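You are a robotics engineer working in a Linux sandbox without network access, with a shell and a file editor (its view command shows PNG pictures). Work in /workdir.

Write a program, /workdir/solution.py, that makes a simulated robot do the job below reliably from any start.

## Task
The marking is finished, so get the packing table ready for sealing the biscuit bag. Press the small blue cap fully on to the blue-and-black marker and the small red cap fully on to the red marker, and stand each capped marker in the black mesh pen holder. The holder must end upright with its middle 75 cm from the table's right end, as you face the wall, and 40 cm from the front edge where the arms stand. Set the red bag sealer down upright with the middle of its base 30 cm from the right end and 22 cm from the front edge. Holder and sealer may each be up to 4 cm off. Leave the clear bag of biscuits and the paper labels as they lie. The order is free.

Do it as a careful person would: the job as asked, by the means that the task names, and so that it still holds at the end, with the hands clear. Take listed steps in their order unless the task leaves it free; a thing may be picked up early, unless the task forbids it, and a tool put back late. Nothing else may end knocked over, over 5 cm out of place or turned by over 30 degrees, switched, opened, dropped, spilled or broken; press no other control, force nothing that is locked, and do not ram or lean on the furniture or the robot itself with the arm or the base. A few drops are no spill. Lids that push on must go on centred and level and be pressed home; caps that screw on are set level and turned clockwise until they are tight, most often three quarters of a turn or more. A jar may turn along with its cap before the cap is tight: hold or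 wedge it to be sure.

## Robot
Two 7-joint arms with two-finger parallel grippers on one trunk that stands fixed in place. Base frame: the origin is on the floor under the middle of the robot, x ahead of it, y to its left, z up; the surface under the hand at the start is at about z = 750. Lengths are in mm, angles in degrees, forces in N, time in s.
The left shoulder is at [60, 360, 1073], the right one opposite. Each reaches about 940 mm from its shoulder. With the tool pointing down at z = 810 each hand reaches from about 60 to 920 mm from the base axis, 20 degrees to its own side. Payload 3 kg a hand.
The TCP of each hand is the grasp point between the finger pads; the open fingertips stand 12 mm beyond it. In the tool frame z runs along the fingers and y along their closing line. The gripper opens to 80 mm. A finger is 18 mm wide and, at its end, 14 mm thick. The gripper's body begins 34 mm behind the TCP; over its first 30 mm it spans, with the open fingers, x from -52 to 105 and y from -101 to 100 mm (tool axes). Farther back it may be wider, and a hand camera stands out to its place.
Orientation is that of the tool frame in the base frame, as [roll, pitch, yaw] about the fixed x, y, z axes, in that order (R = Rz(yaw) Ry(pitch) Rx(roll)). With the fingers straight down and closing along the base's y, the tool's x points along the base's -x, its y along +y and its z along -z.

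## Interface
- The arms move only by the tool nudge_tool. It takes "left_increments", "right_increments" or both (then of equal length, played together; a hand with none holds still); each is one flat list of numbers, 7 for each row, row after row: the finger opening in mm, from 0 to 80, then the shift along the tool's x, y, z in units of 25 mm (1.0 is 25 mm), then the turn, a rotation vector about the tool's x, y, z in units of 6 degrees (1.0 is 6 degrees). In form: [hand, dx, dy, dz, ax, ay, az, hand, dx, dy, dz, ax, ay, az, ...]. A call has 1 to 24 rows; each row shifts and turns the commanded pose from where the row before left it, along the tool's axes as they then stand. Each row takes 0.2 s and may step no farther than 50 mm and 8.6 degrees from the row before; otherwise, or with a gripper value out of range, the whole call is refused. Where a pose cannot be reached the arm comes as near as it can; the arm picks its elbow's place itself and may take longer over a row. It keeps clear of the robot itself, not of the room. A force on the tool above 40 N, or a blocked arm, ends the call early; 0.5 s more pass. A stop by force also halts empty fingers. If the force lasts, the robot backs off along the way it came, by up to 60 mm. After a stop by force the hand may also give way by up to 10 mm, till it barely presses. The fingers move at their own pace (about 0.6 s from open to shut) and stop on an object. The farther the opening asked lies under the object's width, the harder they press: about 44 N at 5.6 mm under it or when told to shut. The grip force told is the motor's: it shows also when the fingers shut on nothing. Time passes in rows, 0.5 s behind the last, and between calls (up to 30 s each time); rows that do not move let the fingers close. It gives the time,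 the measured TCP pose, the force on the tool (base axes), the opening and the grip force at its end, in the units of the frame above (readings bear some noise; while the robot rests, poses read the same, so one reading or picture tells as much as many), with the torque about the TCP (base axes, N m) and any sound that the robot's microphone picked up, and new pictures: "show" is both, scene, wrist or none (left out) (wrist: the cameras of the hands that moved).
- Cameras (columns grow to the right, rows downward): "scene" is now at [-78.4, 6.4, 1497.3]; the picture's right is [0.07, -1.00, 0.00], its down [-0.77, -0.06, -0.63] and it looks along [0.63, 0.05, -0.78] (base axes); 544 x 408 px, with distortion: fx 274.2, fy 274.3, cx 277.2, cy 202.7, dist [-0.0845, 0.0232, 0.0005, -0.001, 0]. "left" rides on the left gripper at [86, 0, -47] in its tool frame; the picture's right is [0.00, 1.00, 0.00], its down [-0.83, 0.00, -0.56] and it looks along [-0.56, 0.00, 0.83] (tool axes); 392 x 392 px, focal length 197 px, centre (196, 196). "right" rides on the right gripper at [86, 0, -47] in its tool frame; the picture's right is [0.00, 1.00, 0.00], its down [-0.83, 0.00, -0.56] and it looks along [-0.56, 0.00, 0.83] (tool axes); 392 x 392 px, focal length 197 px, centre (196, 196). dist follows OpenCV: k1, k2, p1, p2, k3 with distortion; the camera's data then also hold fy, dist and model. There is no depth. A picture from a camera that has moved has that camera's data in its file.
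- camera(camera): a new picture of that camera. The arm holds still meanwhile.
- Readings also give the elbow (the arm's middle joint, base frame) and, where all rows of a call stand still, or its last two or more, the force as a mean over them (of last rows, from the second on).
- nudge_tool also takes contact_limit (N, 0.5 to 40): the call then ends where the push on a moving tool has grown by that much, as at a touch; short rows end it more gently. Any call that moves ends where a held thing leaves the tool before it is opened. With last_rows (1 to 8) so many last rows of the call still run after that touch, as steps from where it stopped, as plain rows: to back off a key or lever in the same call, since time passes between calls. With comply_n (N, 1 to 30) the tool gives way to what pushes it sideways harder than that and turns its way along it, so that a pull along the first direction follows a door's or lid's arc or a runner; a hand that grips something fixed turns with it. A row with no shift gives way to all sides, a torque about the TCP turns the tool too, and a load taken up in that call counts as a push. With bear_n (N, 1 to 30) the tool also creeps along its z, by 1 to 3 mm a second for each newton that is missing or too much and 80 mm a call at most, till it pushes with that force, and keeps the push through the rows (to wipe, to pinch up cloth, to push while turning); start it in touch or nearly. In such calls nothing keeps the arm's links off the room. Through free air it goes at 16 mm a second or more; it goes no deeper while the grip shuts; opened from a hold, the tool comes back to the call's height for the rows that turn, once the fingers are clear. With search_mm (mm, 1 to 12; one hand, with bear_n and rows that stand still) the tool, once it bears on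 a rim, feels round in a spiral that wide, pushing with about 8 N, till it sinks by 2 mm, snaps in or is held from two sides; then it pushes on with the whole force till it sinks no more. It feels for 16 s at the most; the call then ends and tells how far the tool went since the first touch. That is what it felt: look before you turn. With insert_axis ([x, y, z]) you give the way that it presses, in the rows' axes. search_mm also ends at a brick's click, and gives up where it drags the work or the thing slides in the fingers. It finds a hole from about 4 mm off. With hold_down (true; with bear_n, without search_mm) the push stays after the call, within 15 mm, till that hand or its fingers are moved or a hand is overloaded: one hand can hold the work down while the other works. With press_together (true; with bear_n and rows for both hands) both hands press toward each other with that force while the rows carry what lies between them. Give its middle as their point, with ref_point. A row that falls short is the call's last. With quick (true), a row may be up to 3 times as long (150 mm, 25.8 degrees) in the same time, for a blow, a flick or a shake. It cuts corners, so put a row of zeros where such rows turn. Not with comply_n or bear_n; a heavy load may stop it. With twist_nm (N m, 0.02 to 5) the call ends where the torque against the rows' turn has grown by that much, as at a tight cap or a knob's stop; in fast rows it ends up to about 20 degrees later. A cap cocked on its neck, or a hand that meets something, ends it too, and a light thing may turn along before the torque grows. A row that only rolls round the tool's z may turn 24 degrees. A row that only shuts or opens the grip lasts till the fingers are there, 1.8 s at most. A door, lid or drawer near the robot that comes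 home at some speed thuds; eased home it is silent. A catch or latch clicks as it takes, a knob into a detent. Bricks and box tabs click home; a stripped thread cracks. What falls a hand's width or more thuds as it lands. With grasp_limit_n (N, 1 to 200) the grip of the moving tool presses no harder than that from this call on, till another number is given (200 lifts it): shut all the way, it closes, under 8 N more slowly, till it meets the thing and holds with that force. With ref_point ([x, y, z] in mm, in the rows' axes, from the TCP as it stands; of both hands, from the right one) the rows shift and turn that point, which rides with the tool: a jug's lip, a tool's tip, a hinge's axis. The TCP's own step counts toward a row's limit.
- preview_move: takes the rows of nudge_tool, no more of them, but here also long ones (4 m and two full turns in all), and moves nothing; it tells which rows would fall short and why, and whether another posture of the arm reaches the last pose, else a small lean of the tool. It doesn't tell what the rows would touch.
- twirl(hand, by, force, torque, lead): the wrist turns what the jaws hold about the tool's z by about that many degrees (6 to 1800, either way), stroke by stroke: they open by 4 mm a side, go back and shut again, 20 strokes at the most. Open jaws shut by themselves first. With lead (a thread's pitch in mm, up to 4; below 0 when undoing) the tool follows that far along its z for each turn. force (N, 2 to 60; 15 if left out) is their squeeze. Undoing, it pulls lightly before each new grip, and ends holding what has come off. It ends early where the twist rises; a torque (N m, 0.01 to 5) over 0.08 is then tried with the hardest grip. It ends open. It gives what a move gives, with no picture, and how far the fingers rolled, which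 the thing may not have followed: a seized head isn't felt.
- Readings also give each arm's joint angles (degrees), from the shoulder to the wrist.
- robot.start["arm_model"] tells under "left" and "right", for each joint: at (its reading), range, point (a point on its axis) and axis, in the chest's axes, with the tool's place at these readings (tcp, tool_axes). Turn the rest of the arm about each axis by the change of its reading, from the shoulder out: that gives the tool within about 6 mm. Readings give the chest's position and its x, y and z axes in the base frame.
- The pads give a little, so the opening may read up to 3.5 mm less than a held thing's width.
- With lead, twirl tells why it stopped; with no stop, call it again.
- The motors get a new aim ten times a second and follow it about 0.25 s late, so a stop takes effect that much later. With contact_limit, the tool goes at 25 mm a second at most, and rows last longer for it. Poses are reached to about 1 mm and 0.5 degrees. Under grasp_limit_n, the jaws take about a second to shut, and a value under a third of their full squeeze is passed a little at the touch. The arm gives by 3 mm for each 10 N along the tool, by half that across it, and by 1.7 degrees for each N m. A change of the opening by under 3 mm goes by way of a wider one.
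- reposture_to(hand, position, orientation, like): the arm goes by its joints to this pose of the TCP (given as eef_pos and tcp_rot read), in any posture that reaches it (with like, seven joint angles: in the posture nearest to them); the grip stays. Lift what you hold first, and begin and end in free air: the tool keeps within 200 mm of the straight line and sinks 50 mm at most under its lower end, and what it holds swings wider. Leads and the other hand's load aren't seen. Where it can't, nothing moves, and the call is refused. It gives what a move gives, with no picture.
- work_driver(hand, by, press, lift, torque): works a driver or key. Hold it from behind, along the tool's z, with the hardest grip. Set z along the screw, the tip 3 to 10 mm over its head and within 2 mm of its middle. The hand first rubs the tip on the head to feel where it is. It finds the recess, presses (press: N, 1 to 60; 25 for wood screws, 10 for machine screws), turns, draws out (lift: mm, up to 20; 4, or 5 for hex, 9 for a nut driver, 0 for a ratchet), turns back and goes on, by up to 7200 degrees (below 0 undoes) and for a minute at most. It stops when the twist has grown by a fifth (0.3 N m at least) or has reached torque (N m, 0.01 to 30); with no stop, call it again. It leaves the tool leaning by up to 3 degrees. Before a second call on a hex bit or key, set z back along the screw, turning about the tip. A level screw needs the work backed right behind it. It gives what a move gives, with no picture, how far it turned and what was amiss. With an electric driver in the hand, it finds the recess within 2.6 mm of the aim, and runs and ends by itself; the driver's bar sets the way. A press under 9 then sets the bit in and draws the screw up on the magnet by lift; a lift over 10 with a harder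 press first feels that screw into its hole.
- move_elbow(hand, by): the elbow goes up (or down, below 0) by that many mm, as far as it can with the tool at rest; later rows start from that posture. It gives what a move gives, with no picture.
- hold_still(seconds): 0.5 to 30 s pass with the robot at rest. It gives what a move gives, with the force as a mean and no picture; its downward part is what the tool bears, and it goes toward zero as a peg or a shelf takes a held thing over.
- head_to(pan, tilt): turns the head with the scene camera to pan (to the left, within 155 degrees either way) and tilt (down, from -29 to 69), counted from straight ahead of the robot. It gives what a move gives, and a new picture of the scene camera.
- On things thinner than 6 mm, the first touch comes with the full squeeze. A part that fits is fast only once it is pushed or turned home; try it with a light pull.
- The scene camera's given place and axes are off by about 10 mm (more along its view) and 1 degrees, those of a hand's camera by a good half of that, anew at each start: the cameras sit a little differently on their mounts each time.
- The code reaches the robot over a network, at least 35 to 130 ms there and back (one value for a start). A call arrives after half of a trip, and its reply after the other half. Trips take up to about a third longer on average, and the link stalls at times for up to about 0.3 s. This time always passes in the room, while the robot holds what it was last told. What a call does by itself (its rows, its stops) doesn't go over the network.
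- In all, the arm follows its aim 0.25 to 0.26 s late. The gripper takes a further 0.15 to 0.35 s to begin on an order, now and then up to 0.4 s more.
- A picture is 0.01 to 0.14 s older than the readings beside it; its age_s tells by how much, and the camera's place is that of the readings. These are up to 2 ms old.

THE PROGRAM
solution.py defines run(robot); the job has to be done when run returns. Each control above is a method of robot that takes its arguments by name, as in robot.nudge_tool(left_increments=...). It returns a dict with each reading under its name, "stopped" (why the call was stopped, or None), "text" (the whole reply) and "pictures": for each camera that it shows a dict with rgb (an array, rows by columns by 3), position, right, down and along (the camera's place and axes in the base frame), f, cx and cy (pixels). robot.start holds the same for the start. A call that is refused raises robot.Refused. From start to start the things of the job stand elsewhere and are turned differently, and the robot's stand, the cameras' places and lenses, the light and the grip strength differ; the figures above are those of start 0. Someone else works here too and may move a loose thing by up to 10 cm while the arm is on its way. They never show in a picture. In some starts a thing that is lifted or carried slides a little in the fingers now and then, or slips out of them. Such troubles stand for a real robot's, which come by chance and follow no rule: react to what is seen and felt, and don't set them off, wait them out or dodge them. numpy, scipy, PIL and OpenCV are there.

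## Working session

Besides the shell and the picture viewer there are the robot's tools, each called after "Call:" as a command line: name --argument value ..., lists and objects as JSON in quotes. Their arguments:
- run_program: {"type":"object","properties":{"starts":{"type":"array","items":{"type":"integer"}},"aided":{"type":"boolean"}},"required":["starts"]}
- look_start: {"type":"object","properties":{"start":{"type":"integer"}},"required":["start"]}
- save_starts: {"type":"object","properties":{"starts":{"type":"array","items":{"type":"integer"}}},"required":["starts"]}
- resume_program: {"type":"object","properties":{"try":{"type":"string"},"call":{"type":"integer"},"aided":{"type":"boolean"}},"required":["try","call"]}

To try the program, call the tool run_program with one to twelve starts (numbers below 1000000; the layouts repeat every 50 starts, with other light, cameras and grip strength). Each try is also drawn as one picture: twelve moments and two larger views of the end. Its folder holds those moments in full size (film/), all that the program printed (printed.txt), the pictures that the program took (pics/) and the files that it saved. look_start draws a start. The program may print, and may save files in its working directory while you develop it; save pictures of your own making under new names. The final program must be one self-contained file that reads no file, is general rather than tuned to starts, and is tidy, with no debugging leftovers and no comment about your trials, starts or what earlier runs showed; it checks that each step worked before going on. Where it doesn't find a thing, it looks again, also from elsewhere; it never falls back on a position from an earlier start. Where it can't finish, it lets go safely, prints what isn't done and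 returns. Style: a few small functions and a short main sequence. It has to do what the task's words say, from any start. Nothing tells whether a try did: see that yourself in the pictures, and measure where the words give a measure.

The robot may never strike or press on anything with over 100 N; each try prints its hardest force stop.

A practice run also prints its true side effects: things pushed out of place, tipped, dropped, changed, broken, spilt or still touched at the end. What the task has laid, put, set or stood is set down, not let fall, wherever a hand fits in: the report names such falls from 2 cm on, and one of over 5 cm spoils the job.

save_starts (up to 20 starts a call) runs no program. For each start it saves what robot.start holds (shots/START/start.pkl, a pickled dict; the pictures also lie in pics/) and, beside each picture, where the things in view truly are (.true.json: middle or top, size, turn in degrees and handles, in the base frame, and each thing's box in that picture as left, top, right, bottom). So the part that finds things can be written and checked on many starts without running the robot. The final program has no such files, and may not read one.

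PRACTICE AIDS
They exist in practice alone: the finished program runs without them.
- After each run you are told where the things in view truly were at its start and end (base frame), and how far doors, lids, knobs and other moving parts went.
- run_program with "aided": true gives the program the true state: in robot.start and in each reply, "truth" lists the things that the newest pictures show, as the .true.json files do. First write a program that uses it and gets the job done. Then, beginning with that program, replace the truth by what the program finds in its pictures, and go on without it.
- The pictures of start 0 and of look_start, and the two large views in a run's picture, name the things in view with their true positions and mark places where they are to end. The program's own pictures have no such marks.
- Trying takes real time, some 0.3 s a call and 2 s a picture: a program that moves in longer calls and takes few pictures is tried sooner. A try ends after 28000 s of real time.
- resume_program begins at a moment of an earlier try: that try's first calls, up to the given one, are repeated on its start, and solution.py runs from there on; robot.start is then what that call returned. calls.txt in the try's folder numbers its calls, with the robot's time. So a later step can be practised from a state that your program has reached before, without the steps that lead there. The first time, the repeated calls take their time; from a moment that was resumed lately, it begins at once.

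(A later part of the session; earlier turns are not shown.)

```bash
cd /workdir; cat dev/p1_see.py
```

```text
"""Get the packing table ready: cap both markers, stand them in the pen holder, place holder and sealer.

Lengths are in mm and angles in degrees; a pose is a 4 x 4 matrix in the base frame.
"""
from collections import Counter
from contextlib import suppress
from copy import copy
from itertools import product

import cv2
import numpy as np
from scipy.optimize import least_squares
from scipy.spatial import ConvexHull
from scipy.spatial.distance import cdist
from scipy.spatial.transform import Rotation

TABLE_Z, TABLE_DEPTH, WORK_WIDTH = 750.0, 730.0, 1200.0
GOALS = {"holder": (400.0, 750.0), "sealer": (220.0, 300.0)}  # from the front edge, from the right end
X, Y, Z = np.eye(3)
inv, norm = np.linalg.inv, np.linalg.norm


class Setback(Exception):
    """A step did not work; the robot looks again and has another go."""


class NoWay(Setback):
    """An arm has no clear way to any of the poses asked for."""


# ---------------------------------------------------------------- poses

def pose(at=(0, 0, 0), turn=(0, 0, 0)):
    """The pose at a point, turned by a rotation vector."""
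    T = np.eye(4)
    T[:3, :3] = cv2.Rodrigues(np.radians(np.asarray(turn, float)))[0]
    T[:3, 3] = at
    return T


def aimed(at, z, x):
    """The pose at a point with this z axis and its x axis as near as can be to x."""
    z = np.asarray(z, float) / norm(z)
    y = np.cross(z, x)
    y /= norm(y)
    T = pose(at)
    T[:3, :3] = np.column_stack([np.cross(y, z), y, z])
    return T


def place(T, points):
    return np.asarray(points, float) @ T[:3, :3].T + T[:3, 3]


def turn_between(A, B):
    """The rotation vector, in base axes, that takes A's axes to B's."""
    return Rotation.from_matrix(B[:3, :3] @ A[:3, :3].T).as_rotvec(degrees=True)


def apart(A, B):
    return norm(A[:3, 3] - B[:3, 3])


def heading(direction):
    return np.degrees(np.arctan2(direction[1], direction[0]))


def hand_down(at, yaw=0.0, pitch=0.0):
    """Fingers down, camera toward the robot at yaw 0; pitch swings the fingers away from the camera."""
    return pose(at, Z * yaw) @ pose(turn=Y * (180 - pitch))


# ---------------------------------------------------------------- the things and their shapes

def rod(*rings):
    """A round convex solid along z from (z, radius) pairs."""
    angles = np.linspace(0, 2 * np.pi, 16, endpoint=False)
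    return np.array([[r * np.cos(a), r * np.sin(a), z] for z, r in rings for a in angles])


def box(xs, ys, zs):
    return np.array(list(product(xs, ys, zs)), float)


def rounded_square(half, z, corner=10.0):
    ring = pose(turn=Z * 11.25)[:3, :3] @ rod((z, corner)).T
    return ring.T + np.sign(ring.T) * [half - corner, half - corner, 0]


def pad_shape(opening):
    """The dark finger pads, in the tool frame."""
    half = np.array([[9.5, 0.5, -6.1], [9.7, 8.7, -6.4], [7.1, 3.9, 9.7], [8.5, 9.4, 8.3], [6.9, -0.3, 9.8]])
    pad = np.vstack([half, half * [-1, 1, 1]]) + [0.7, opening / 2, 0]
    return [("dark", pad), ("dark", pad * [1, -1, 1])]


def finger_solids(opening, sides=(1, -1)):
    """What the fingers hide, in the tool frame."""
    y = opening / 2
    tip = box((-9.5, 9.5), (y, y + 15), (-9, 10))
    root = np.vstack([box((-10, 10), (y + 7, y + 20), (-7,)), box((-11, 11), (y + 6, y + 28), (-24, -35))])
    return [solid * [1, side, 1] for solid in (tip, root) for side in sides]


# A marker's z points to its tip and a cap's z out of its mouth; holder and sealer stand on z = 0.
TIP, MOUTH, CAP_SEAT = 65.0, 13.5, 56.0
HOLDER_RIM, HOLDER_INSIDE, HOLDER_FLOOR = 92.0, 36.5, 4.0
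SEALER_ARM = pose((-98, 0, 69), Y * 17.2)
END_FOR_END = pose(turn=Y * 180)
SEATED = pose(Z * CAP_SEAT) @ END_FOR_END
CAP = rod((-MOUTH, 4.1), (-12, 4.4), (MOUTH, 4.8))
DIRECTIONS = np.array([d / norm(d) for d in box(*[range(-2, 3)] * 3) if abs(d).max() == 2])


class Thing:
    """A thing on the table: convex solids, each with the tint that sets it off, and where it is."""

    def __init__(self, kind, colour, width, shape, berth=0.0):
        self.kind, self.colour, self.width, self.berth = kind, colour, width, berth
        self.small = kind in ("marker", "cap")
        self.name = f"{colour} {kind}" if self.small else kind
        self.pose = None
        self.capped, self.in_holder = False, None
        self.reshape(shape)

    def reshape(self, shape):
        self.shape, self.planes = shape, []
        for _, solid in shape:
            normals = np.vstack([ConvexHull(solid).equations[:, :3], DIRECTIONS])
            normals = np.unique(normals.round(4), axis=0)
            self.planes.append((normals.T, (solid @ normals.T).max(axis=0)))
        points = np.vstack([np.linspace(solid[:, None], solid, 13).reshape(-1, 3) for _, solid in shape])
        cell = max(6, norm(np.ptp(points, axis=0)) / 16)
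        self.filling = points[np.unique((points / cell).round(), axis=0, return_index=True)[1]]

    def set_capped(self, capped):
        self.capped = capped
        self.reshape(marker_shape(self.colour, capped))

    def distance(self, points):
        local = place(inv(self.pose), points)
        gaps = [(local @ normals - offsets).max(axis=1) for normals, offsets in self.planes]
        return np.min(gaps, axis=0) - self.berth


def marker_shape(colour, capped=False):
    front = (colour, place(SEATED, CAP)) if capped else ("dark", rod((42, 3.1), (50, 3.1), (56, 1.7)))
    return [(colour, rod((-TIP, 4.2), (-42, 5.1), (-18, 4.6))),
            ("any", rod((-18, 4.5), (42, 4.5))), front]


def known_things():
    holder = np.vstack([rounded_square(37, 0), rounded_square(41.5, 89), rounded_square(40.5, HOLDER_RIM)])
    base = np.vstack([box((-117, 117), (-34.5, 34.5), (3, 40)), box((-116, 116), (-27, 27), (57,))])
    arm = np.vstack([box((-10, 10), (-11, 11), (-8,)), box((-10, 10), (-18, 18), (220,))])
    things = [Thing("sealer", "red", 36.5, [("red", base), ("red", place(SEALER_ARM, arm))], berth=10),
              Thing("holder", "dark", 2.3, [("dark", holder)])]
    things += [Thing("marker", colour, 8.4, marker_shape(colour)) for colour in ("blue", "red")]
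    things += [Thing("cap", colour, 9.6, [(colour, CAP)]) for colour in ("blue", "red")]
    things += [Thing("bag", "yellow", 0, [("yellow", rod((0, 70), (26, 55)))]),
               Thing("wall", "any", 0, [("any", box((TABLE_DEPTH, 2000), (-2000, 3000), (0, 1500)))])]
    return {thing.name: thing for thing in things}


# ---------------------------------------------------------------- seeing

# The share of a thing's silhouette, and the number of its points, that must lie on edges for it to count as found.
LEAST_FIT = {"sealer": (0.5, 25), "holder": (0.65, 25), "marker": (0.42, 55), "cap": (0.42, 11)}


class View:
    """A picture, the pose of its camera, and maps of how strongly each tint shows."""

    def __init__(self, picture, camera):
        self.camera, self.f = camera, picture["f"]
        self.middle = np.array([picture["cx"], picture["cy"]]) - 0.5
        rgb = cv2.GaussianBlur(picture["rgb"].astype(np.float32), (0, 0), 0.6)
        rgb /= np.median(rgb[:len(rgb) * 3 // 5].reshape(-1, 3), axis=0) + 1
        r, g, b = cv2.split(rgb)
        self.tint = {"red": r - 1.5 * g, "blue": b - 1.5 * g, "dark": -(r + g + b) / 3, "any": g,
                     "table": np.log((r + b + 0.1) / (2 * g + 0.1))}
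        self.tint["red"] = np.maximum(self.tint["red"], -0.6)
        self.tint["blue"] = np.maximum(self.tint["blue"], -0.6)
        self.patches = {"red": r > 1.45 * np.maximum(g, b) + 0.06, "blue": b > 1.2 * np.maximum(g, r) + 0.05,
                        "dark": cv2.blur(rgb.max(axis=2), (5, 5)) < 0.3,
                        "yellow": (np.minimum(r, g) > 1.5 * b + 0.05) & (g > 0.7 * r)}
        usual = cv2.medianBlur((g * 100).clip(0, 255).astype(np.uint8), 31) / 100
        self.bare = ((abs(g - usual) < 0.3 * usual) & ~np.any(list(self.patches.values()), axis=0)).astype(np.float32)
        self.thin = cv2.dilate((g < 0.75 * cv2.morphologyEx(g, cv2.MORPH_CLOSE, np.ones((7, 7)))).astype(np.float32), None)
        self.clear = np.ones(g.shape, np.float32)

    def relative_to(self, frame):
        view = copy(self)
        view.camera = inv(frame) @ self.camera
        return view

    def local(self, points):
        return (points - self.camera[:3, 3]) @ self.camera[:3, :3]

    def pixels(self, points):
        local = self.local(points)
        return local[..., :2] / np.maximum(local[..., 2:], 5) * self.f + self.middle

    def on_level(self, pixels, z):
        """Where the rays through these pixels meet the level z."""
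        rays = np.insert((pixels - self.middle) / self.f, 2, 1, axis=-1) @ self.camera[:3, :3].T
        return self.camera[:3, 3] + rays * ((z - self.camera[2, 3]) / np.minimum(rays[..., 2:], -0.05))

    def hull(self, solid):
        return cv2.convexHull(self.pixels(solid).clip(-3000, 3000).astype(np.float32))

    def hide(self, solids):
        for solid in solids:
            if self.local(solid)[:, 2].max() > 20:
                cv2.fillConvexPoly(self.clear, self.hull(solid).round().astype(np.int32), 0)


def sample(image, pixels):
    flat = pixels.astype(np.float32).reshape(-1, pixels.shape[-2], 2)
    return cv2.remap(image, flat, None, cv2.INTER_LINEAR).reshape(pixels.shape[:-1])


def outline(view, shape, T):
    """For each solid: its tint, points of its silhouette (thing's frame) and their outward normals (picture)."""
    solids = [place(T, solid) for _, solid in shape]
    if min(view.local(solid)[:, 2].min() for solid in solids) < 15:
        return
    hulls = [view.hull(solid) for solid in solids]
    for k, (tint, solid) in enumerate(shape):
        flat = view.pixels(solids[k])
        ring = cv2.convexHull(flat.astype(np.float32), returnPoints=False)[:, 0]
        sides = flat[np.roll(ring, -1)] - flat[ring]
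        lengths = norm(sides, axis=1) + 1e-9
        ends = np.cumsum(lengths)
        count = int(np.clip(ends[-1] / 2, 12, 70))
        along = (np.arange(count) + 0.5) * ends[-1] / count
        side = np.searchsorted(ends, along)
        share = ((ends[side] - along) / lengths[side])[:, None]
        points = share * solid[ring[side]] + (1 - share) * solid[np.roll(ring, -1)[side]]
        normals = (sides[:, ::-1] * [1, -1] / lengths[:, None])[side]
        outer = np.array([all(cv2.pointPolygonTest(hull, tuple(p), False) < 0
                              for hull in hulls[:k] + hulls[k + 1:])
                          for p in view.pixels(place(T, points)) + normals * 0.7])
        if outer.any():
            yield tint, points[outer], normals[outer]


def contrast(view, tint, pixels, normals, span):
    """How much more of the tint lies just inside these pixels than just outside."""
    step = sample(view.tint[tint], pixels - normals * span) - sample(view.tint[tint], pixels + normals * span)
    seen = np.minimum(*(sample(view.clear, pixels + normals * s) for s in (-span, span))) > 0.9
    return (abs(step) if tint == "any" else step) * seen, seen


def scan(shape, views, T, shifts, span):
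    """The best of the shifted poses by the contrast along the silhouette, and its score."""
    total, count = np.zeros(len(shifts)), np.zeros(len(shifts))
    for view in views:
        for tint, points, normals in outline(view, shape, T):
            step, seen = contrast(view, tint, view.pixels(place(T, points) + shifts[:, None]), normals, span)
            total += step.clip(-0.3, 0.6).sum(axis=1)
            count += seen.sum(axis=1)
    scores = total / (count + 0.3 * count.max() + 1)
    return scores.max(), pose(shifts[scores.argmax()]) @ T


def edges(views, shape, T, reach):
    """Match points of the silhouette to the nearest strong edges, up to so many pixels away."""
    steps = np.arange(-reach, reach + 0.1, 0.5)
    for view in views:
        for tint, points, normals in outline(view, shape, T):
            pixels = view.pixels(place(T, points))
            step, seen = contrast(view, tint, pixels[:, None] + normals[:, None] * steps[:, None],
                                  normals[:, None], 1.0)
            best = (step * np.exp(-0.5 * (steps / reach) ** 2)).argmax(axis=1)
            strength = step[np.arange(len(best)), best]
            peak = (step - 0.6 * strength[:, None]).clip(0) * (abs(steps - steps[best, None]) < 2.1)
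            offset = peak @ steps / (peak.sum(axis=1) + 1e-9)
            keep = seen[:, abs(steps) < 1.1].all(axis=1)
            weight = ((strength - 0.04) / 0.12).clip(0, 1)
            yield view, points[keep], normals[keep], (pixels + normals * offset[:, None])[keep], weight[keep]


def fit(shape, views, T, slack, reaches=(6, 3, 2, 2), within=1.3):
    """Fit a pose to the views. slack gives how far it may be off along and about its own axes (0: not at all).

    Returns the pose, the share of its visible silhouette that lies on edges, and how many points that is.
    """
    slack = np.asarray(slack, float)
    free, x = np.diag(slack)[slack > 0], np.zeros(np.count_nonzero(slack))

    def moved(x):
        return T @ pose(*(x @ free).reshape(2, 3))

    def misses(x, matches):
        P = moved(x)
        return [((view.pixels(place(P, points)) - found) * normals).sum(axis=1)
                for view, points, normals, found, _ in matches]

    for reach in reaches:
        matches = list(edges(views, shape, moved(x), reach))
        weights = np.concatenate([[]] + [match[4] for match in matches])
        if len(weights) < 8:
            return T, 0.0, 0
        x = least_squares(lambda x: np.r_[np.concatenate(misses(x, matches)) * weights, x], x,
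                          bounds=(-2.5, 2.5), loss="cauchy", f_scale=max(0.7, reach / 4), x_scale="jac", max_nfev=12).x
    good = (abs(np.concatenate(misses(x, matches))) < within) & (weights > 0.4)
    return moved(x), good.mean(), good.sum()


def grid(*axes):
    return box(*[np.arange(-reach, reach + 0.01, step) for reach, step in axes])


def camera_pose(picture):
    return aimed(picture["position"], picture["along"], picture["right"])


def find_mount(pictures, opening, mount):
    """The camera's true pose in the tool frame, from where the finger pads show, and how well they fit."""
    views = [View(picture, np.eye(4)) for picture in pictures]
    shape = pad_shape(opening)
    _, tool = scan(shape, views, inv(mount), grid((13, 1.3), (13, 1.3), (39, 3)), 3)
    shape = [(tint, place(tool, solid)) for tint, solid in shape]
    shift, share, _ = fit(shape, views, np.eye(4), (8, 8, 20, 0.12, 0.12, 0.3))
    return inv(shift @ tool), share


def table_edge(views, T, offsets, span):
    """How clearly, and at which of the offsets along T's x, the table's colour begins over this span of T's y."""
    ground = place(T, box(offsets, span, (0,))).reshape(len(offsets), -1, 3)
    total = count = 0
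    for view in views:
        pixels = view.pixels(ground)
        tint = sample(view.tint["table"], pixels)
        seen = (sample(view.clear, pixels) > 0.9) & (abs(tint) < 0.2)
        both = seen[6:] & seen[:-6]
        total = total + ((tint[6:] - tint[:-6]).clip(-0.08, 0.08) * both).sum(axis=1)
        count = count + both.sum(axis=1)
    scores = np.convolve(total / (count + 60), np.ones(5) / 5, "same")
    return scores.max(), offsets[3 + scores.argmax()]


def find_table(views):
    """The pose of the table's front right corner, or None: its front edge is before the robot, its end to the right."""
    found = []
    for yaw in range(-10, 11, 2):
        T = pose(Z * TABLE_Z, Z * yaw)
        front, x = table_edge(views, T, np.arange(120, 560, 3), np.arange(-400, 500, 3))
        end, y = table_edge(views, T @ pose(turn=Z * 90), np.arange(-1000, -300, 3), -x - np.arange(0, TABLE_DEPTH, 3))
        found.append((front + end, min(front, end), T @ pose((x, y, 0))))
    _, clearness, T = max(found, key=lambda f: f[0])
    find_table.dbg = [round(float(f[0]), 3) for f in found[3:8]], round(float(clearness), 3)
    return T if clearness > 0.025 else None


def blobs(view, colour, z, areas):
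    """Patches of a colour whose area on the level z is in this range: their middles and headings."""
    count, labels, stats, _ = cv2.connectedComponentsWithStats((view.patches[colour] * view.clear).astype(np.uint8))
    for k in 1 + np.flatnonzero(stats[1:, 4] >= 4):
        points = view.on_level(np.argwhere(labels == k)[:, ::-1].astype(float), z)
        middle = points.mean(axis=0)
        if areas[0] < len(points) * (view.local(middle)[2] / view.f) ** 2 < areas[1]:
            yield middle, heading(np.linalg.svd(points - middle, full_matrices=False)[2][0])


def lying(at, yaw):
    return aimed((*at[:2], TABLE_Z + 4.9), pose(turn=Z * yaw)[:3, 0], Z)


def guesses(thing, view):
    """For each patch that could be the thing: its middle, poses to start from, and how far to look around them."""
    if thing.kind == "sealer":
        for at, _ in blobs(view, "red", TABLE_Z + 70, (4000, 90000)):
            yield at, [pose((*at[:2], TABLE_Z), Z * yaw) for yaw in range(0, 360, 12)], (108, 9)
    elif thing.kind == "holder":
        for at, _ in blobs(view, "dark", TABLE_Z + 35, (1800, 25000)):
            yield at, [pose((*at[:2], TABLE_Z), Z * yaw) for yaw in range(0, 90, 9)], (64, 4)
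    elif thing.kind == "marker":
        for at, yaw in blobs(view, thing.colour, TABLE_Z + 5, (130, 1000)):
            turns = [yaw + flip + off for flip in (0, 180) for off in (-8, -4, 0, 4, 8)]
            yield at, [lying(at, turn) @ pose(Z * 41.5) for turn in turns], (8, 2)
    else:
        for at, _ in blobs(view, thing.colour, TABLE_Z + MOUTH, (20, 520)):
            yield at, [aimed(at, -Z, X)], (8, 2)
        for at, yaw in blobs(view, thing.colour, TABLE_Z + 5, (60, 520)):
            yield at, [lying(at, yaw + off) for off in (-15, 0, 15)], (6, 2)


def is_lying(T):
    return abs(T[2, 2]) < 0.5


def on_table(thing, T):
    """The nearest pose in which the thing rests on the table."""
    if thing.kind in ("sealer", "holder"):
        return aimed((*T[:2, 3], TABLE_Z), Z, T[:3, 0])
    if thing.kind == "cap" and not is_lying(T):
        return aimed((*T[:2, 3], TABLE_Z + MOUTH), -Z, X)
    return lying(T[:3, 3], heading(T[:2, 2]))


def on_work_area(table, point):
    depth, width, _ = place(inv(table), point)
    return -40 < depth < TABLE_DEPTH and -40 < width < WORK_WIDTH


def fit_on_table(thing, views, T):
    if thing.kind in ("sealer", "holder"):
        return fit(thing.shape, views, T, (15, 15, 0, 0, 0, 12), (7, 5, 4, 3), 2.5)
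    return fit(thing.shape, views, T, (0, 15, 15, 12, 0, 0) if is_lying(T) else (15, 15, 0, 0, 0, 0))


def find(thing, views, table, others):
    """The pose of a thing on the table, or None. Patches that are part of the other things are passed over."""
    found = [] if thing.pose is None else [fit_on_table(thing, views, on_table(thing, thing.pose))]
    tried = []
    for view in [] if found and found[0][1] > 0.8 and found[0][2] > 20 else views:
        taken = [view.hull(place(other.pose, solid)) for other in others for _, solid in other.shape
                 if other.colour == thing.colour or other.kind in ("sealer", "holder")]
        for at, poses, around in guesses(thing, view):
            if (on_work_area(table, at)
                    and all(cv2.pointPolygonTest(hull, tuple(view.pixels(at)), True) < -1.5 for hull in taken)
                    and all(norm(at - before) > 0.5 * around[0] for before in tried)):
                tried.append(at)
                shifts = grid(around, around, (0, 1))
                _, T = max((scan(thing.shape, views, T, shifts, 1 + around[1] / 3) for T in poses), key=lambda s: s[0])
                found.append(fit_on_table(thing, views, T))
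    T, share, count = max(found, key=lambda f: f[1] * min(f[2], 40), default=(None, 0, 0))
    thing.dbg = (round(share, 2), count, len(found))
    if share < LEAST_FIT[thing.kind][0] or count < LEAST_FIT[thing.kind][1]:
        return None
    if thing.kind == "cap" and thing.pose is not None and T[:3, 2] @ thing.pose[:3, 2] < -0.7:
        return T @ END_FOR_END  # a lying cap's ends look alike, so it keeps the way round that it was thought to have
    return T


def shows_colour(views, colour, points):
    """The share of these points that show the colour, over the views that see them."""
    seen = np.array([sample(view.clear, view.pixels(points)) > 0.9 for view in views])
    coloured = np.array([sample(view.patches[colour].astype(np.float32), view.pixels(points)) for view in views])
    return (coloured * seen).sum() / (seen.sum() + 1e-9)


def clutter(views, points):
    """The share of these points of the table that no view shows to be bare."""
    return 1 - np.max([sample(view.bare * view.clear, view.pixels(points)) for view in views], axis=0).mean(axis=-1)


def find_biscuits(views, table):
    spots = [at for view in views for at, _ in blobs(view, "yellow", TABLE_Z + 10, (80, 9000))
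             if on_work_area(table, at)]
    return pose((*np.median(spots, axis=0)[:2], TABLE_Z)) if spots else None


def cord_crosses(views, bag):
    """Whether a thin dark line, the sealer's cord, runs right through the heap of biscuits."""
    reach = np.r_[-130:-70:3, 70:130:3]
    lines = np.array([place(bag @ pose(turn=Z * turn), box(reach, (aside,), (3,)))
                      for turn in range(0, 180, 2) for aside in range(-60, 61, 3)])
    cord_crosses.dbg = [round(float(sample(view.thin * view.clear, view.pixels(lines)).mean(axis=1).max()), 2) for view in views]
    return any(sample(view.thin * view.clear, view.pixels(lines)).mean(axis=1).max() > 0.6 for view in views)


def find_hold(shape, views, hold, give, swing):
    """How a rod sits between the fingers, from views in the tool frame.

    It may have slid along the tool's x and z by give, and turned about the closing line by swing.
    """
    shifts = grid((give[0], 2), (0, 1), (give[1], 2))
    starts = [(scan(shape, views, pose(turn=Y * angle) @ hold, shifts, 1.5), angle)
              for angle in range(-swing, swing + 1, 3)]
    (_, best), _ = max(starts, key=lambda s: s[0][0] * (1 - abs(s[1]) / 150 - apart(s[0][1], hold) / 400))
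    fits = []
    for T in (hold, best):
        shift, share, count = fit([(tint, place(T, solid)) for tint, solid in shape], views, np.eye(4),
                                  np.array([give[0], 0, give[1], 0, swing, 0]) / 4, (3, 2, 2))
        fits.append((count * (1.1 if T is hold else 1), share, shift @ T))
    _, share, T = max(fits, key=lambda f: f[0])
    find_hold.dbg = round(share, 2), int(_)
    return T if share > 0.4 else hold
```

```bash
cd /workdir; cat dev/p2_arm.py; cat dev/tail.py
```

```text
# ---------------------------------------------------------------- the arms

OPEN, FINGERTIP, ARM_GAP = 80.0, 12.4, 28.0
HAND_BALLS = np.array([(0, y, z, 33) for y in (-69, -35, 0, 35, 69) for z in (-67, -96)]
                      + [(0, y, -50, 16) for y in (-86, -52, -17, 17, 52, 86)]
                      + [(86, 0, -57, 22), (55, 0, -68, 22), (0, 0, -140, 50), (0, 0, -195, 55)], float)


def raised(T, by):
    return pose(Z * by) @ T


def glide(A, B, step=40.0, laps=0):
    """The poses of the rows from A to B: a straight line, swinging the tool's axis and rolling about it."""
    axis = np.cross(A[:3, 2], B[:3, 2])
    swing = axis / (norm(axis) + 1e-12) * np.degrees(np.arctan2(norm(axis), A[:3, 2] @ B[:3, 2]))
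    roll = heading((inv(pose(turn=swing) @ A) @ B)[:2, 0])
    roll -= 360 * laps * np.sign(roll)
    count = int(np.ceil(max(apart(A, B) / step, (norm(swing) + abs(roll)) / min(8.0, 2 + step / 5)) - 1e-6))
    path = []
    for share in np.linspace(0, 1, count + 1)[1:]:
        path.append(pose(turn=swing * share) @ A @ pose(turn=Z * roll * share))
        path[-1][:3, 3] = A[:3, 3] + (B[:3, 3] - A[:3, 3]) * share
    return path


def legs(poses):
    return [T for A, B in zip(poses, poses[1:]) for T in glide(A, B, 25)]


class Arm:
    """One arm with its gripper and camera. It may hold a thing (load) at a pose in the tool frame (hold)."""

    def __init__(self, cell, side):
        start = cell.robot.start
        self.cell, self.side, self.outward = cell, side, 1 if side == "left" else -1
        self.model = {key: np.array(value, float) for key, value in start["arm_model"][side].items()}
        self.chest = aimed(start["chest position"], start["chest axes"][2], start["chest axes"][0])
        self.shoulder = place(self.chest, self.model["point"][0])
        self.opening, self.load, self.hold, self.taken_at = OPEN, None, None, None
        self.given = self.mount = inv(self.pose) @ camera_pose(start["pictures"][side])

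    def read(self, what):
        return np.array(self.cell.readings[f"{self.side}_{what}"], float)

    @property
    def pose(self):
        return pose(self.read("eef_pos"), Rotation.from_euler("xyz", self.read("tcp_rot"), True).as_rotvec(True))

    @property
    def other(self):
        return self.cell.right if self.side == "left" else self.cell.left

    # -- where it can go

    def chain(self, joints):
        """The tool's pose, and a point and the axis of each joint, at these joint angles."""
        T, points, axes = self.chest, [], []
        for point, axis, angle in zip(self.model["point"], self.model["axis"], joints - self.model["at"]):
            points.append(place(T, point))
            axes.append(T[:3, :3] @ axis)
            turn = pose(turn=axis * angle)
            turn[:3, 3] = point - turn[:3, :3] @ point
            T = T @ turn
        tool = aimed(self.model["tcp"], self.model["tool_axes"][2], self.model["tool_axes"][0])
        return T @ tool, np.array(points), np.array(axes)

    def solve(self, goal, joints):
        """Joint angles near these that reach the goal well inside their ranges, or None."""
        low, high = self.model["range"].T
        for _ in range(6):
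            T, points, axes = self.chain(joints)
            miss = np.r_[(goal[:3, 3] - T[:3, 3]) / 300, np.radians(turn_between(T, goal))]
            if norm(miss) < 0.006:
                return joints if (low + 8 < joints).all() and (joints < high - 8).all() and joints[3] > 42 else None
            jacobian = np.hstack([np.cross(axes, T[:3, 3] - points) / 300, axes]).T
            joints = joints + np.degrees(jacobian.T @ np.linalg.solve(jacobian @ jacobian.T + 0.002 * np.eye(6), miss))
        return None

    def hand_balls(self, opening):
        """Balls (x, y, z, radius) that fill the hand and what it holds, in the tool frame."""
        fingers = [(x, side * (opening / 2 + y), z, r) for side in (1, -1)
                   for x, y, z, r in ((-3, 7, 5, 7.4), (3, 7, 5, 7.4), (0, 10, -10, 11), (0, 14, -25, 13))]
        load = np.insert(place(self.hold, self.load.filling), 3, 0, axis=1) if self.load else np.zeros((0, 4))
        return np.vstack([HAND_BALLS, fingers, load])

    def link_balls(self, joints):
        _, points, _ = self.chain(joints)
        links = [np.linspace(points[a], points[b], count) for a, b, count in ((1, 3, 4), (3, 5, 7))]
        return np.insert(np.vstack(links), 3, 66, axis=1)

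    def balls(self, path, opening):
        hand = self.hand_balls(opening)
        return np.vstack([np.column_stack([place(T, hand[:, :3]), hand[:, 3]]) for T in path])

    def body(self):
        return np.vstack([self.balls([self.pose], self.read("gripper_width")),
                          self.link_balls(self.read("joint angles"))])

    def room(self, balls, ignore=()):
        """How far the balls stay from the things on the table, the wall and the other arm."""
        points, radii = balls[:, :3], balls[:, 3]
        gaps = [thing.distance(points) for thing in self.cell.obstacles() if thing not in ignore]
        if self.other not in ignore:
            other = self.other.body()
            gaps.append((cdist(points, other[:, :3]) - other[:, 3]).min(axis=1) - ARM_GAP)
        return min(((gap - radii).min() for gap in gaps), default=np.inf)

    def trace(self, path, joints):
        """The joint angles along a path, or None if it leaves the arm's reach."""
        angles = [joints]
        for T in path:
            angles.append(self.solve(T, angles[-1]))
            if angles[-1] is None:
                return None
        return angles

    def follow(self, path, joints, margin, opening, ignore=()):
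        """The joint angles at the end of a path that is in reach and clear by the margin, else None."""
        if not path:
            return joints
        balls = self.balls(path, opening)
        if (balls[:, 2] - balls[:, 3]).min() < TABLE_Z - 4 or self.room(balls, ignore) < margin:
            return None
        angles = self.trace(path, joints)
        if angles and self.room(np.vstack([self.link_balls(q) for q in angles[1:]]), ignore) >= margin:
            return angles[-1]
        return None

    def can_do(self, poses, margin, opening, ignore=()):
        """Whether the arm, coming from its usual posture, could pass straight through these poses."""
        path = poses[:1] + legs(poses)
        if self.room(self.balls(path, opening), ignore) < margin:
            return False
        usual = self.model["at"]
        ways = (self.trace(glide(self.chain(usual)[0], poses[0], 80, laps), usual) for laps in (0, 1))
        return any(way and self.follow(path, way[-1], margin, opening, ignore) is not None for way in ways)

    def routes(self, goal, step):
        """Paths to the goal, low ones first, then ones by way of the arm's own side. A load goes straight if it can."""
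        start = self.pose
        top = max(start[2, 3], goal[2, 3])
        heights = ([0, top] if self.load else [top, 0]) + [top + rise for rise in (30, 70, 130, 200, 290)]
        for aside, height, laps in product((False, True), heights, (0, 1)):
            up, over = (raised(T, max(0, height - T[2, 3])) for T in (start, goal))
            middle = up.copy()
            if aside:
                middle[:2, 3] = 470, 260 * self.outward
            yield (glide(start, up, step) + glide(up, middle, step) + glide(middle, over, step, laps)
                   + glide(over, goal, step))

    def plan(self, options, opening, ignore=(), step=40.0):
        """Of options (a pose to go to, then poses to pass straight through), the first that has a clear way.

        Returns its number and the path to its first pose. The straight legs may touch what is to be ignored.
        """
        joints, present = self.read("joint angles"), self.room(self.body())
        for margin in (20, 8, 2):
            for number, poses in enumerate(options):
                if not self.can_do(poses, margin / 2, opening, ignore):
                    continue
                for path in self.routes(poses[0], step):
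                    there = self.follow(path, joints, min(margin, present - 2), opening)
                    if there is not None and self.follow(legs(poses), there, margin / 2, opening, ignore) is not None:
                        return number, path
        raise NoWay(f"no clear way for the {self.side} arm")

    # -- moving

    def play(self, path, **options):
        """Run rows through these poses; returns why the arm was stopped, or None."""
        poses = [self.pose] + path
        steps = [inv(A) @ B for A, B in zip(poses, poses[1:])]
        rows = [[self.opening, *T[:3, 3] / 25, *turn_between(np.eye(4), T) / 6] for T in steps]
        for first in range(0, len(rows), 24):
            increments = {f"{self.side}_increments": np.ravel(rows[first:first + 24]).tolist()}
            stopped = self.cell.call("nudge_tool", **increments, **options)["stopped"]
            for arm in (self, self.other):
                if arm.load and arm.read("gripper_width") < 0.4 * arm.load.width:
                    lost, arm.load = arm.load, None
                    raise Setback(f"the {lost.name} slipped out of the fingers")
            if stopped:
                return stopped
        return None

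    def move(self, goal, step=40.0, **options):
        return self.play(glide(self.pose, goal, step), **options)

    def settle(self, goal, within=0.5):
        """Move, and mend the small miss that a move leaves."""
        for _ in range(4):
            if apart(self.pose, goal) < within and norm(turn_between(self.pose, goal)) < 2 * within:
                return
            if self.move(goal):
                raise Setback(f"the {self.side} arm met something")
        if apart(self.pose, goal) > within + 2:
            raise Setback(f"the {self.side} arm fell short")

    def reach(self, options, ignore=(), step=40.0, **guard):
        """Go to the first pose of the first option that can be done, and return that option's number."""
        number, path = self.plan(options, self.read("gripper_width") if self.load else self.opening, ignore, step)
        if self.play(path, **guard):
            raise Setback(f"the {self.side} arm met something on its way")
        self.settle(options[number][0], 6)
        return number

    def set_fingers(self, opening):
        self.opening = opening
        self.play([self.pose] * 5)
        return float(self.read("gripper_width"))

    # -- looking

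    def snap(self):
        return self.cell.robot.camera(camera=self.side)["pictures"][self.side]

    def calibrate(self, pictures):
        """Find the camera's true place on the hand from pictures taken with open fingers."""
        mount, share = find_mount(pictures, float(self.read("gripper_width")), self.given)
        if share > 0.5:
            self.mount = mount

    def view(self, picture):
        tool = camera_pose(picture) @ inv(self.given)
        view = View(picture, tool @ self.mount)
        view.hide(place(tool, solid) for solid in finger_solids(self.read("gripper_width")))
        other = self.other.pose
        nearer = np.sign(place(inv(other), view.camera[:3, 3])[1])
        view.hide(place(other, solid) for solid in finger_solids(self.other.read("gripper_width"), [nearer]))
        return view

    def look(self):
        return self.view(self.snap())


# ---------------------------------------------------------------- development only
import pickle as _pickle, time as _time, traceback as _tb
np.set_printoptions(precision=1, suppress=True, linewidth=170)
_run = run
WATCH = True


class _Spy:
    def __init__(self, robot):
        self._r, self.start, self.Refused, self.log = robot, robot.start, robot.Refused, []
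        self.truth = {t["name"]: t for t in robot.start.get("truth", [])}

    cell, last, faults, shifts = None, {}, [], []

    def watch(self, kw, reply):
        for arm in (self.cell.left, self.cell.right):
            if arm.load and arm.side + "_increments" in kw:
                tr = {t["name"]: t for t in self._r.camera(camera=arm.side).get("truth") or []}
                t = tr.get(_NAMES[arm.load.name])
                tool = pose(reply[arm.side + "_eef_pos"], Rotation.from_euler("xyz", reply[arm.side + "_tcp_rot"], True).as_rotvec(True))
                if t:
                    p = place(inv(tool), t["centre"])
                    key = arm.side, arm.load.name
                    ref = self.last.get(key, place(arm.hold, Z * {"holder": 46, "sealer": 39}.get(arm.load.kind, 0)))
                    if norm(p - ref) > ({"cap": 2.4, "marker": 4.5}.get(arm.load.kind, 9)):
                        print(len(self.log), "SLID", key, ref, "->", p, "w", reply[arm.side + "_gripper_width"], "z", round(tool[2, 3]), "down", -tool[2, :3], t.get("tilt"))
                        ref = p
                    self.last[key] = ref

    def inject(self, kw):
        """a test of the recoveries: open the fingers on the way"""
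        import inspect
        what, where, share = self.faults[0]
        stack = ">".join(f.function for f in inspect.stack()[::-1])
        for arm in (self.cell.left, self.cell.right):
            key = arm.side + "_increments"
            if arm.load and arm.load.name == what and where in stack and key in kw:
                rows = np.reshape(kw[key], (-1, 7))[:15]
                k = int(share * len(rows))
                rows = np.vstack([rows[:k], np.zeros((4, 7)), np.zeros((5, 7))])
                rows[k:k + 4, 0] = arm.load.width + 9
                kw[key] = rows.ravel().tolist()
                print(len(self.log) + 1, "FAULT", self.faults.pop(0))

    def __getattr__(self, name):
        def call(**kw):
            if name == "nudge_tool" and self.faults:
                self.inject(kw)
            try:
                reply = getattr(self._r, name)(**kw)
            except self.Refused as e:
                self.log.append((name, kw, str(e)))
                raise
            self.log.append((name, kw, dict(reply)))
            for t in reply.get("truth") or []:
                self.truth[t["name"]] = t
            if WATCH and name == "nudge_tool" and self.cell and self.truth and type(self._r).__name__ != "Replay":
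                self.watch(kw, reply)
            if reply.get("stopped") and "as much as was asked" not in reply["stopped"]:
                print(len(self.log), "STOP", reply["stopped"])
            heard = [l for l in reply.get("text", "").splitlines() if "heard" in l and "snap" not in l]
            if heard:
                print(len(self.log), heard)
            return reply
        return call


def run(robot):
    global SPY
    SPY = _Spy(robot)
    t0 = _time.process_time()
    plan = FAULTS.get(round(robot.start["left_eef_pos"][0] + 1000 * round(robot.start["right_eef_pos"][1])), [])
    SPY.faults, SPY.shifts = [f for f in plan if isinstance(f[1], str)], [f for f in plan if not isinstance(f[1], str)]
    try:
        _run(SPY)
    except Exception as e:
        print(len(SPY.log), "EXC", repr(e), ">".join(f"{x.name}" for x in _tb.extract_tb(e.__traceback__)[2:]), _tb.extract_tb(e.__traceback__)[-1].lineno)
        for cam in ("left", "right", "scene"):
            SPY.camera(camera=cam)
    _pickle.dump((dict(robot.start), SPY.log), open("log.pkl", "wb"))
    print("calls", len(SPY.log), "pics", sum(n == "camera" for n, _, _ in SPY.log), "cpu", round(_time.process_time() - t0))


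_NAMES = {'sealer': 'bag sealer', 'holder': 'mesh pen holder', 'blue marker': 'blue marker pen', 'red marker': 'red marker pen', 'blue cap': 'blue marker cap', 'red cap': 'red marker cap'}


def DBG(tag, arm, *a):
    n = len(SPY.log)
    if tag == 'cell':
        SPY.cell = arm
    elif tag == 'press' and a[2]:
        pass
    elif tag == 'floor' and abs(a[0]) < 4:
        pass
    elif tag == 'hold':
        t = SPY.truth.get(_NAMES[arm.load.name])
        d, T = inv(a[0]) @ arm.hold, arm.pose @ arm.hold
        if norm(d[:3, 3]) > 4 or norm(turn_between(np.eye(4), d)) > 3 or (t and norm(((T[:3, 3] - t['centre']) @ T[:3, :3])[:2]) > (3.5 if arm.load.capped else 1.8)):
          print(n, 'hold', arm.load.name, 'd', d[[0, 2], 3], round(turn_between(np.eye(4), d)[1], 1), *find_hold.dbg,
              *(('err', (T[:3, 3] - t['centre']) @ T[:3, :3]) if t else ()))
    elif tag == 'setback':
        print(n, 'SETBACK', a[0], '>'.join(x.name for x in _tb.extract_tb(a[0].__traceback__)[1:]))
    else:
        print(n, tag, *[round(x, 1) if isinstance(x, float) else x for x in a], 'F', arm.read('force') @ arm.pose[:3, :3])


_do = do


def do(cell, thing):
    for shift in list(SPY.shifts):
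        name, by, when = (*shift, shift[0])[:3]
        if when == 'put':
            SPY.shifts.remove(shift)
            arm = cell.left
            stand_by(cell.right)
            pick(arm, cell.things[name], True)
            arm.move(raised(arm.pose, 40))
            arm.move(pose(np.r_[place(cell.table, (*by, 0))[:2] - (arm.pose @ arm.hold)[:2, 3], 0]) @ arm.pose)
            arm.move(raised(arm.pose, -32), 4, contact_limit=3)
            let_go(arm)
            cell.things[name].pose = None
            raise Setback("PUT")
        if when.split()[0] == thing.name.split()[0] and cell.things[name].pose is not None:
            SPY.shifts.remove(shift)
            cell.put(cell.things[name], pose((*by, 0)) @ cell.things[name].pose)
            print(len(SPY.log), "SHIFT", name, by)
    return _do(cell, thing)


FAULTS = {}
```

```bash
cd /workdir; sed -n 1,320p dev/p3_job.py
```

```text
# ---------------------------------------------------------------- the table as the robot knows it

# Places, yaws and pitches from which each hand looks over the table: first, and then if something is missing.
LOOKOUTS = ({"right": [((470, -430, 1110), 0, -30), ((620, -270, 1130), 0, -12)],
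             "left": [((600, 100, 1110), -20, -12), ((470, 290, 1100), 0, -22)]},
            {"right": [((600, -480, 1110), -20, -10), ((700, -150, 1110), 30, -10), ((480, -200, 1110), 60, -15)],
             "left": [((660, 400, 1110), 20, -10), ((720, 160, 1110), -30, -10), ((450, 200, 1100), -60, -15)]})
WORK = ("sealer", "holder", "blue marker", "red marker", "blue cap", "red cap")
FILM = 60.0  # the bag's clear film hardly shows; it is given this much room round the biscuits


class Cell:
    """The robot, its latest readings, and what it knows of the table."""

    def __init__(self, robot):
        self.robot, self.readings, self.snapped = robot, robot.start, False
        self.things, self.table, self.views = known_things(), None, []
        self.left, self.right = Arm(self, "left"), Arm(self, "right")

    def call(self, control, **arguments):
        self.readings = getattr(self.robot, control)(**arguments)
        self.snapped |= any("heard" in line and "snap" in line for line in self.readings["text"].splitlines())
        return self.readings

    def obstacles(self):
        return [thing for thing in self.things.values() if thing.pose is not None]

    def stowed(self):
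        return [thing for thing in self.things.values() if thing.in_holder is not None]

    def goal(self, thing):
        return place(self.table, (*GOALS[thing.name], 0))

    def put(self, thing, T):
        thing.pose = T
        for marker in self.stowed() if thing.kind == "holder" else []:
            marker.pose = None if T is None else T @ marker.in_holder

    def update(self, thing, views):
        """Find a thing in these views; returns whether it was found."""
        others = [other for other in self.obstacles() if other is not thing and other.name in WORK]
        T = find(thing, views, self.table, others)
        if T is not None:
            self.put(thing, T)
        return T is not None


def shows_in_holder(cell, marker, views, needed=2):
    """Whether so many views agree on a marker's colour above the holder; if so, it is entered as standing in it."""
    holder = cell.things["holder"]
    if holder.pose is None:
        return False
    points = grid((60, 3), (60, 3), (15, 3)) + Z * 118
    votes = sum(sample(view.patches[marker.colour] * view.clear, view.pixels(place(holder.pose, points)))
                for view in views)
    if votes.max() < needed - 0.7:
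        return False
    if marker.in_holder is None:
        top = points[votes > votes.max() - 0.3].mean(axis=0)
        marker.in_holder = aimed(top * (1 - CAP_SEAT / norm(top)), top, X)
    cell.put(holder, holder.pose)
    return True


def locate_marker(cell, marker):
    """Look for a marker in the holder and on the table, and see whether its cap is on."""
    def coloured(start, end):
        return shows_colour(cell.views, marker.colour, place(marker.pose, np.outer(range(start, end, 2), Z)))

    if marker.capped and shows_in_holder(cell, marker, cell.views):
        return True
    if marker.in_holder is not None:
        marker.pose = None
    if not cell.update(marker, cell.views):
        return marker.capped and shows_in_holder(cell, marker, cell.views, needed=1)
    if marker.capped and coloured(22, 39) > coloured(-38, -21):
        marker.pose = marker.pose @ pose(Z * 4.5) @ END_FOR_END
    marker.in_holder = None
    marker.set_capped(coloured(47, 66) > 0.4)
    return True


def locate(cell, thing):
    """Look for a thing in the latest views of the table; returns whether it is accounted for."""
    if thing.kind == "marker":
        return locate_marker(cell, thing)
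    if thing.kind == "cap" and cell.things[f"{thing.colour} marker"].capped:
        thing.pose = None
        return True
    return cell.update(thing, cell.views)


def survey(cell):
    """Look over the table until its corner and everything on it are found."""
    cell.views, missing = [], WORK
    for lookouts in LOOKOUTS:
        for arm in (cell.right, cell.left):
            cell.views += look_from(arm, lookouts[arm.side])
        if cell.table is None:
            cell.table = cell.things["wall"].pose = find_table(cell.views)
        if cell.table is not None:
            cell.things["bag"].pose = find_biscuits(cell.views, cell.table)
            missing = [name for name in WORK if not locate(cell, cell.things[name])]
        if not missing:
            return
    for name in missing:
        cell.things[name].in_holder = None
        cell.put(cell.things[name], None)
    if "sealer" in missing or "holder" in missing:
        raise Setback("not found: " + ", ".join(missing))


def look_from(arm, lookouts):
    pictures = []
    arm.opening = OPEN
    for at, yaw, pitch in lookouts:
        arm.reach([[hand_down(at + shift, yaw, pitch)] for shift in (0 * Z, 60 * Z, -90 * X, 200 * Y * arm.outward)])
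        pictures.append(arm.snap())
    if arm.mount is arm.given:
        arm.calibrate(pictures)
    return [arm.view(picture) for picture in pictures]


def stand_by(arm):
    """Take the arm out of the other one's way; with a thing in the hand it stays low."""
    arm.reach([[hand_down((x, y * arm.outward, z), yaw * arm.outward)] for z, y, x, yaw
               in product((815, 900, 1100) if arm.load else (1100,), (400, 470), (520, 450), (-45, 0))])


def withdraw(arm):
    """Take the empty hand high up on its own side, and the arm back into its usual posture."""
    home = hand_down((520, 330 * arm.outward, 1200))
    try:
        arm.reach([[home]])
    except NoWay:
        arm.move(raised(arm.pose, home[2, 3] - arm.pose[2, 3]), 5, contact_limit=6)
    arm.cell.call("reposture_to", hand=arm.side, position=home[:3, 3].tolist(), orientation=[180, 0, 180],
                  like=arm.model["at"].tolist())


def free_spots(cell, film=FILM):
    """Points of the table between the arms, first those on bare table, far from things and from the front edge."""
    spots = place(cell.table, box(range(120, 301, 30), range(330, 841, 30), (0,)))
    gaps = np.min([thing.distance(spots) - film * (thing.kind == "bag") for thing in cell.obstacles()], axis=0)
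    costs = (abs(spots[:, 1] + 40) / 5 - np.minimum(gaps, 120) - np.minimum(place(inv(cell.table), spots)[:, 0], 200) / 2
             + 400 * clutter(cell.views, spots[:, None] + grid((72, 4), (72, 4), (0, 1))))
    return spots[np.argsort(costs)[:30]]


# ---------------------------------------------------------------- picking up and setting down

HOVER, LIFT, CORD_LIFT = 70.0, 22.0, 110.0
JAWS = {"marker": 21.0, "cap": 28.0, "holder": 34.0, "sealer": 72.0}


def tilted(T, pitches):
    return [T @ pose(turn=Y * pitch) for pitch in pitches]


def across(T, along, yaw, pitch):
    """The hand's pose for gripping a lying rod at this point along it, with the fingertips just off the table."""
    height = FINGERTIP * np.cos(np.radians(pitch)) + 8 * abs(np.sin(np.radians(pitch))) + 0.3
    return hand_down((*place(T, Z * along)[:2], TABLE_Z + height), heading(T[:2, 2]) + yaw, pitch)


def grasps(thing, T, only_to_move=False):
    """Poses of the hand for taking a thing from this pose, such that it can be worked with or only be moved."""
    if thing.kind == "holder":
        walls = [T @ hand_down(place(pose(turn=Z * wall), (0, 38, HOLDER_RIM - 20)), wall + flip)
                 for wall, flip in product((0, 90, 180, 270), (0, 180))]
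        return [G for wall in walls for G in tilted(wall, (0, 15, -15, 30, -30, 45))]
    if thing.kind == "sealer":
        top = T @ SEALER_ARM @ pose(Z * 195)
        sides = [aimed(top[:3, 3], -Z, T[:3, 0] * sign) for sign in (1, -1)]
        faces = [aimed(top[:3, 3], -top[:3, 2], T[:3, 1] * sign) for sign in (1, -1)]
        return [G for grip in sides + faces for G in tilted(grip, (0, 15, -15, 30, -30, 45, -45))]
    if not is_lying(T):
        return [hand_down((*T[:2, 3], TABLE_Z + 18.5), yaw, pitch)
                for yaw, pitch in product(range(0, 360, 20), (0, 12, -15, -30))]
    if only_to_move:
        return [across(T, along, yaw, pitch) for along, yaw, pitch
                in product((0, -30, 30) if thing.kind == "marker" else (0,), (0, 180), (0, 12, -20, -40))]
    if thing.kind == "cap":
        return [across(T, -5, 180, pitch) for pitch in (-42, -32)]
    if thing.capped:
        return [across(T, CAP_SEAT + 3, 0, pitch) for pitch in (-42, -32)]
    return [across(T, along, 0, pitch) for along, pitch in product((0, -18), (0, 12, -12, -24))]


def awkwardness(arm, G):
    outward = (G[:3, 3] - arm.shoulder)[:2]
    return (norm(turn_between(hand_down(G[:3, 3], heading(outward)), G)) / 6
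            + np.degrees(np.arccos(min(1, -G[2, 2]))) + norm(outward) / 20)


def sight(cell, thing, views):
    """Find a thing again in these views. The sealer is too big to be found anew from close by."""
    before = thing.pose
    if not cell.update(thing, views) or (thing.kind == "sealer" and apart(before, thing.pose) > 30):
        raise Setback(f"the {thing.name} is not where it was")


def on_bag(cell, thing):
    bag = cell.things["bag"]
    return thing.small and bag.pose is not None and bag.distance(thing.pose[None, :3, 3])[0] < 30


def approach(arm, thing, only_to_move, onward):
    """Bring the hand over a thing and look at it from there; returns the pose at which to grasp it, and the view."""
    may_touch = [thing, arm.cell.things["bag"]] if only_to_move and on_bag(arm.cell, thing) else [thing]
    for _ in range(4):
        options = sorted(grasps(thing, thing.pose, only_to_move),
                         key=lambda G: awkwardness(arm, G) + apart(G, thing.pose) / 4)
        planned = options[arm.reach([[raised(G, HOVER), G, *onward(G)] for G in options], may_touch)]
        view = arm.look()
        sight(arm.cell, thing, [view])
        miss, grasp = min(((apart(G, planned) + norm(turn_between(G, planned)), G)
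                           for G in grasps(thing, thing.pose, only_to_move)), key=lambda pair: pair[0])
        if miss < 14 and arm.room(arm.balls([grasp], arm.opening), may_touch) > 0:
            return grasp, view
    raise Setback(f"the {thing.name} does not stay put")


def ease_aside(arm, grasp, view):
    """Slide a lying rod away from something flat beside it, such as the sealer's cord, that is in a finger's way."""
    def in_the_way(side):
        strip = place(grasp, box(range(-30, 31, 3), range(8 * side, 60 * side, 2 * side), (0,)))
        strip[:, 2] = TABLE_Z
        return clutter([view], strip)

    arm.set_fingers(JAWS["marker"])
    arm.move(raised(grasp, 5), 2)
    arm.set_fingers(0)
    arm.move(arm.pose @ pose(Y * 28 * min((1, -1), key=in_the_way)), 3, contact_limit=5)


def pick(arm, thing, only_to_move=False, onward=lambda G: []):
    """Grasp a thing on the table and lift it a little. onward gives poses that the hand must then be able to reach."""
    if thing.pose is None:
        raise Setback(f"the {thing.name} was not found")
    arm.opening = JAWS[thing.kind]
    grasp, view = approach(arm, thing, only_to_move, onward)
    arm.settle(raised(grasp, 28), 0.8)
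    near = raised(grasp, 5)
    if not arm.play(glide(arm.pose, near, 3) + glide(near, grasp, 0.5), contact_limit=3) and apart(arm.pose, grasp) > 1:
        arm.move(grasp, 0.5, contact_limit=3)
    short = arm.pose[2, 3] - grasp[2, 3]
    if only_to_move and on_bag(arm.cell, thing):
        arm.move(raised(arm.pose, 2))  # it lies higher there, and the film must not be pinched
        short = 0
    width = arm.set_fingers(0) if short < 2.2 else 0
    if not 0.5 * thing.width < width < 1.1 * thing.width + 1.6:
        if is_lying(thing.pose) and (2.2 <= short < 7 or width > thing.width):
            ease_aside(arm, grasp, view)
        let_go(arm)
        raise Setback(f"the {thing.name} was missed")
    arm.load, arm.taken_at, arm.hold = thing, arm.pose, inv(arm.pose) @ thing.pose
    if thing.small:
        arm.hold = centred(arm.hold)
    arm.cell.put(thing, None)
    arm.move(raised(arm.pose, LIFT), 8)
    if thing.kind == "sealer" and arm.read("force")[2] > -5:
        raise Setback("the sealer did not come off the table")


def centred(hold):
    """Closing fingers bring a rod to lie midway between them; its y axis is taken along their closing line."""
    axis = hold[:3, 2] * [1, 0, 1]
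    return aimed(hold[:3, 3] * [1, 0, 1], axis, np.cross(axis, Y))


def let_go(arm):
    """Open the fingers and draw the hand up."""
    thing, arm.load = arm.load, None
    if thing:
        arm.cell.put(thing, arm.pose @ arm.hold)
    arm.set_fingers(min(OPEN, arm.read("gripper_width") + (30 if arm.read("gripper_width") > 15 else 16)))
    arm.move(raised(arm.pose, HOVER), 20)


def touch_down(arm, goal, force):
    """Lower the load until it rests, which is expected at the goal; returns how much higher it did."""
    if arm.pose[2, 3] < goal[2, 3] + 30 or not arm.move(raised(goal, 12), 4, contact_limit=force):
        arm.move(raised(goal, -16), 1.5, contact_limit=force)
    return arm.pose[2, 3] - goal[2, 3]


def shifted(T, spot, turn):
    """The move along the table that brings the pose T to a point and turns it there."""
    return pose(spot, Z * turn) @ pose((*-T[:2, 3], -TABLE_Z))


def set_down(arm, places, lift=LIFT):
    """Set the load down as it was picked up, at the first of these places (a point and a turn) that can be done."""
    thing, T = arm.load, arm.taken_at @ arm.hold
    guard, force = ({"contact_limit": 5}, 6) if thing.kind == "sealer" else ({}, 2.5)
    rise = TABLE_Z - place(T, np.vstack([solid for _, solid in thing.shape]))[:, 2].min() if thing.small else 0
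    goals = [raised(shifted(T, spot, turn) @ arm.taken_at, rise) for spot, turn in places]
    touch_down(arm, goals[arm.reach([[raised(G, lift), G] for G in goals], step=25, **guard)], force)
    let_go(arm)


def lay_down(arm):
    """Empty the hand: a small thing goes back to its place or to a free spot, else the load is lowered where it is."""
    if arm.load and arm.load.small:
        home = np.r_[(arm.taken_at @ arm.hold)[:2, 3], TABLE_Z]
        with suppress(Setback):
            set_down(arm, product([home, *free_spots(arm.cell)[:12]], (0, 45, -45, 90, -90, 180)))
    if arm.load:
        touch_down(arm, raised(arm.pose, arm.taken_at[2, 3] - arm.pose[2, 3]), 6 if arm.load.kind == "sealer" else 2.5)
        let_go(arm)


def carry(cell, thing, spots):
    """Carry the holder or the sealer to the first of these points of the table that can be done."""
    arm, bag = cell.left if thing.kind == "holder" else cell.right, cell.things["bag"].pose
    swing = thing.pose[:3, 0] * (10 if thing.kind == "sealer" else 0)  # the sealer swings back as it hangs
    lay_down(arm)
```

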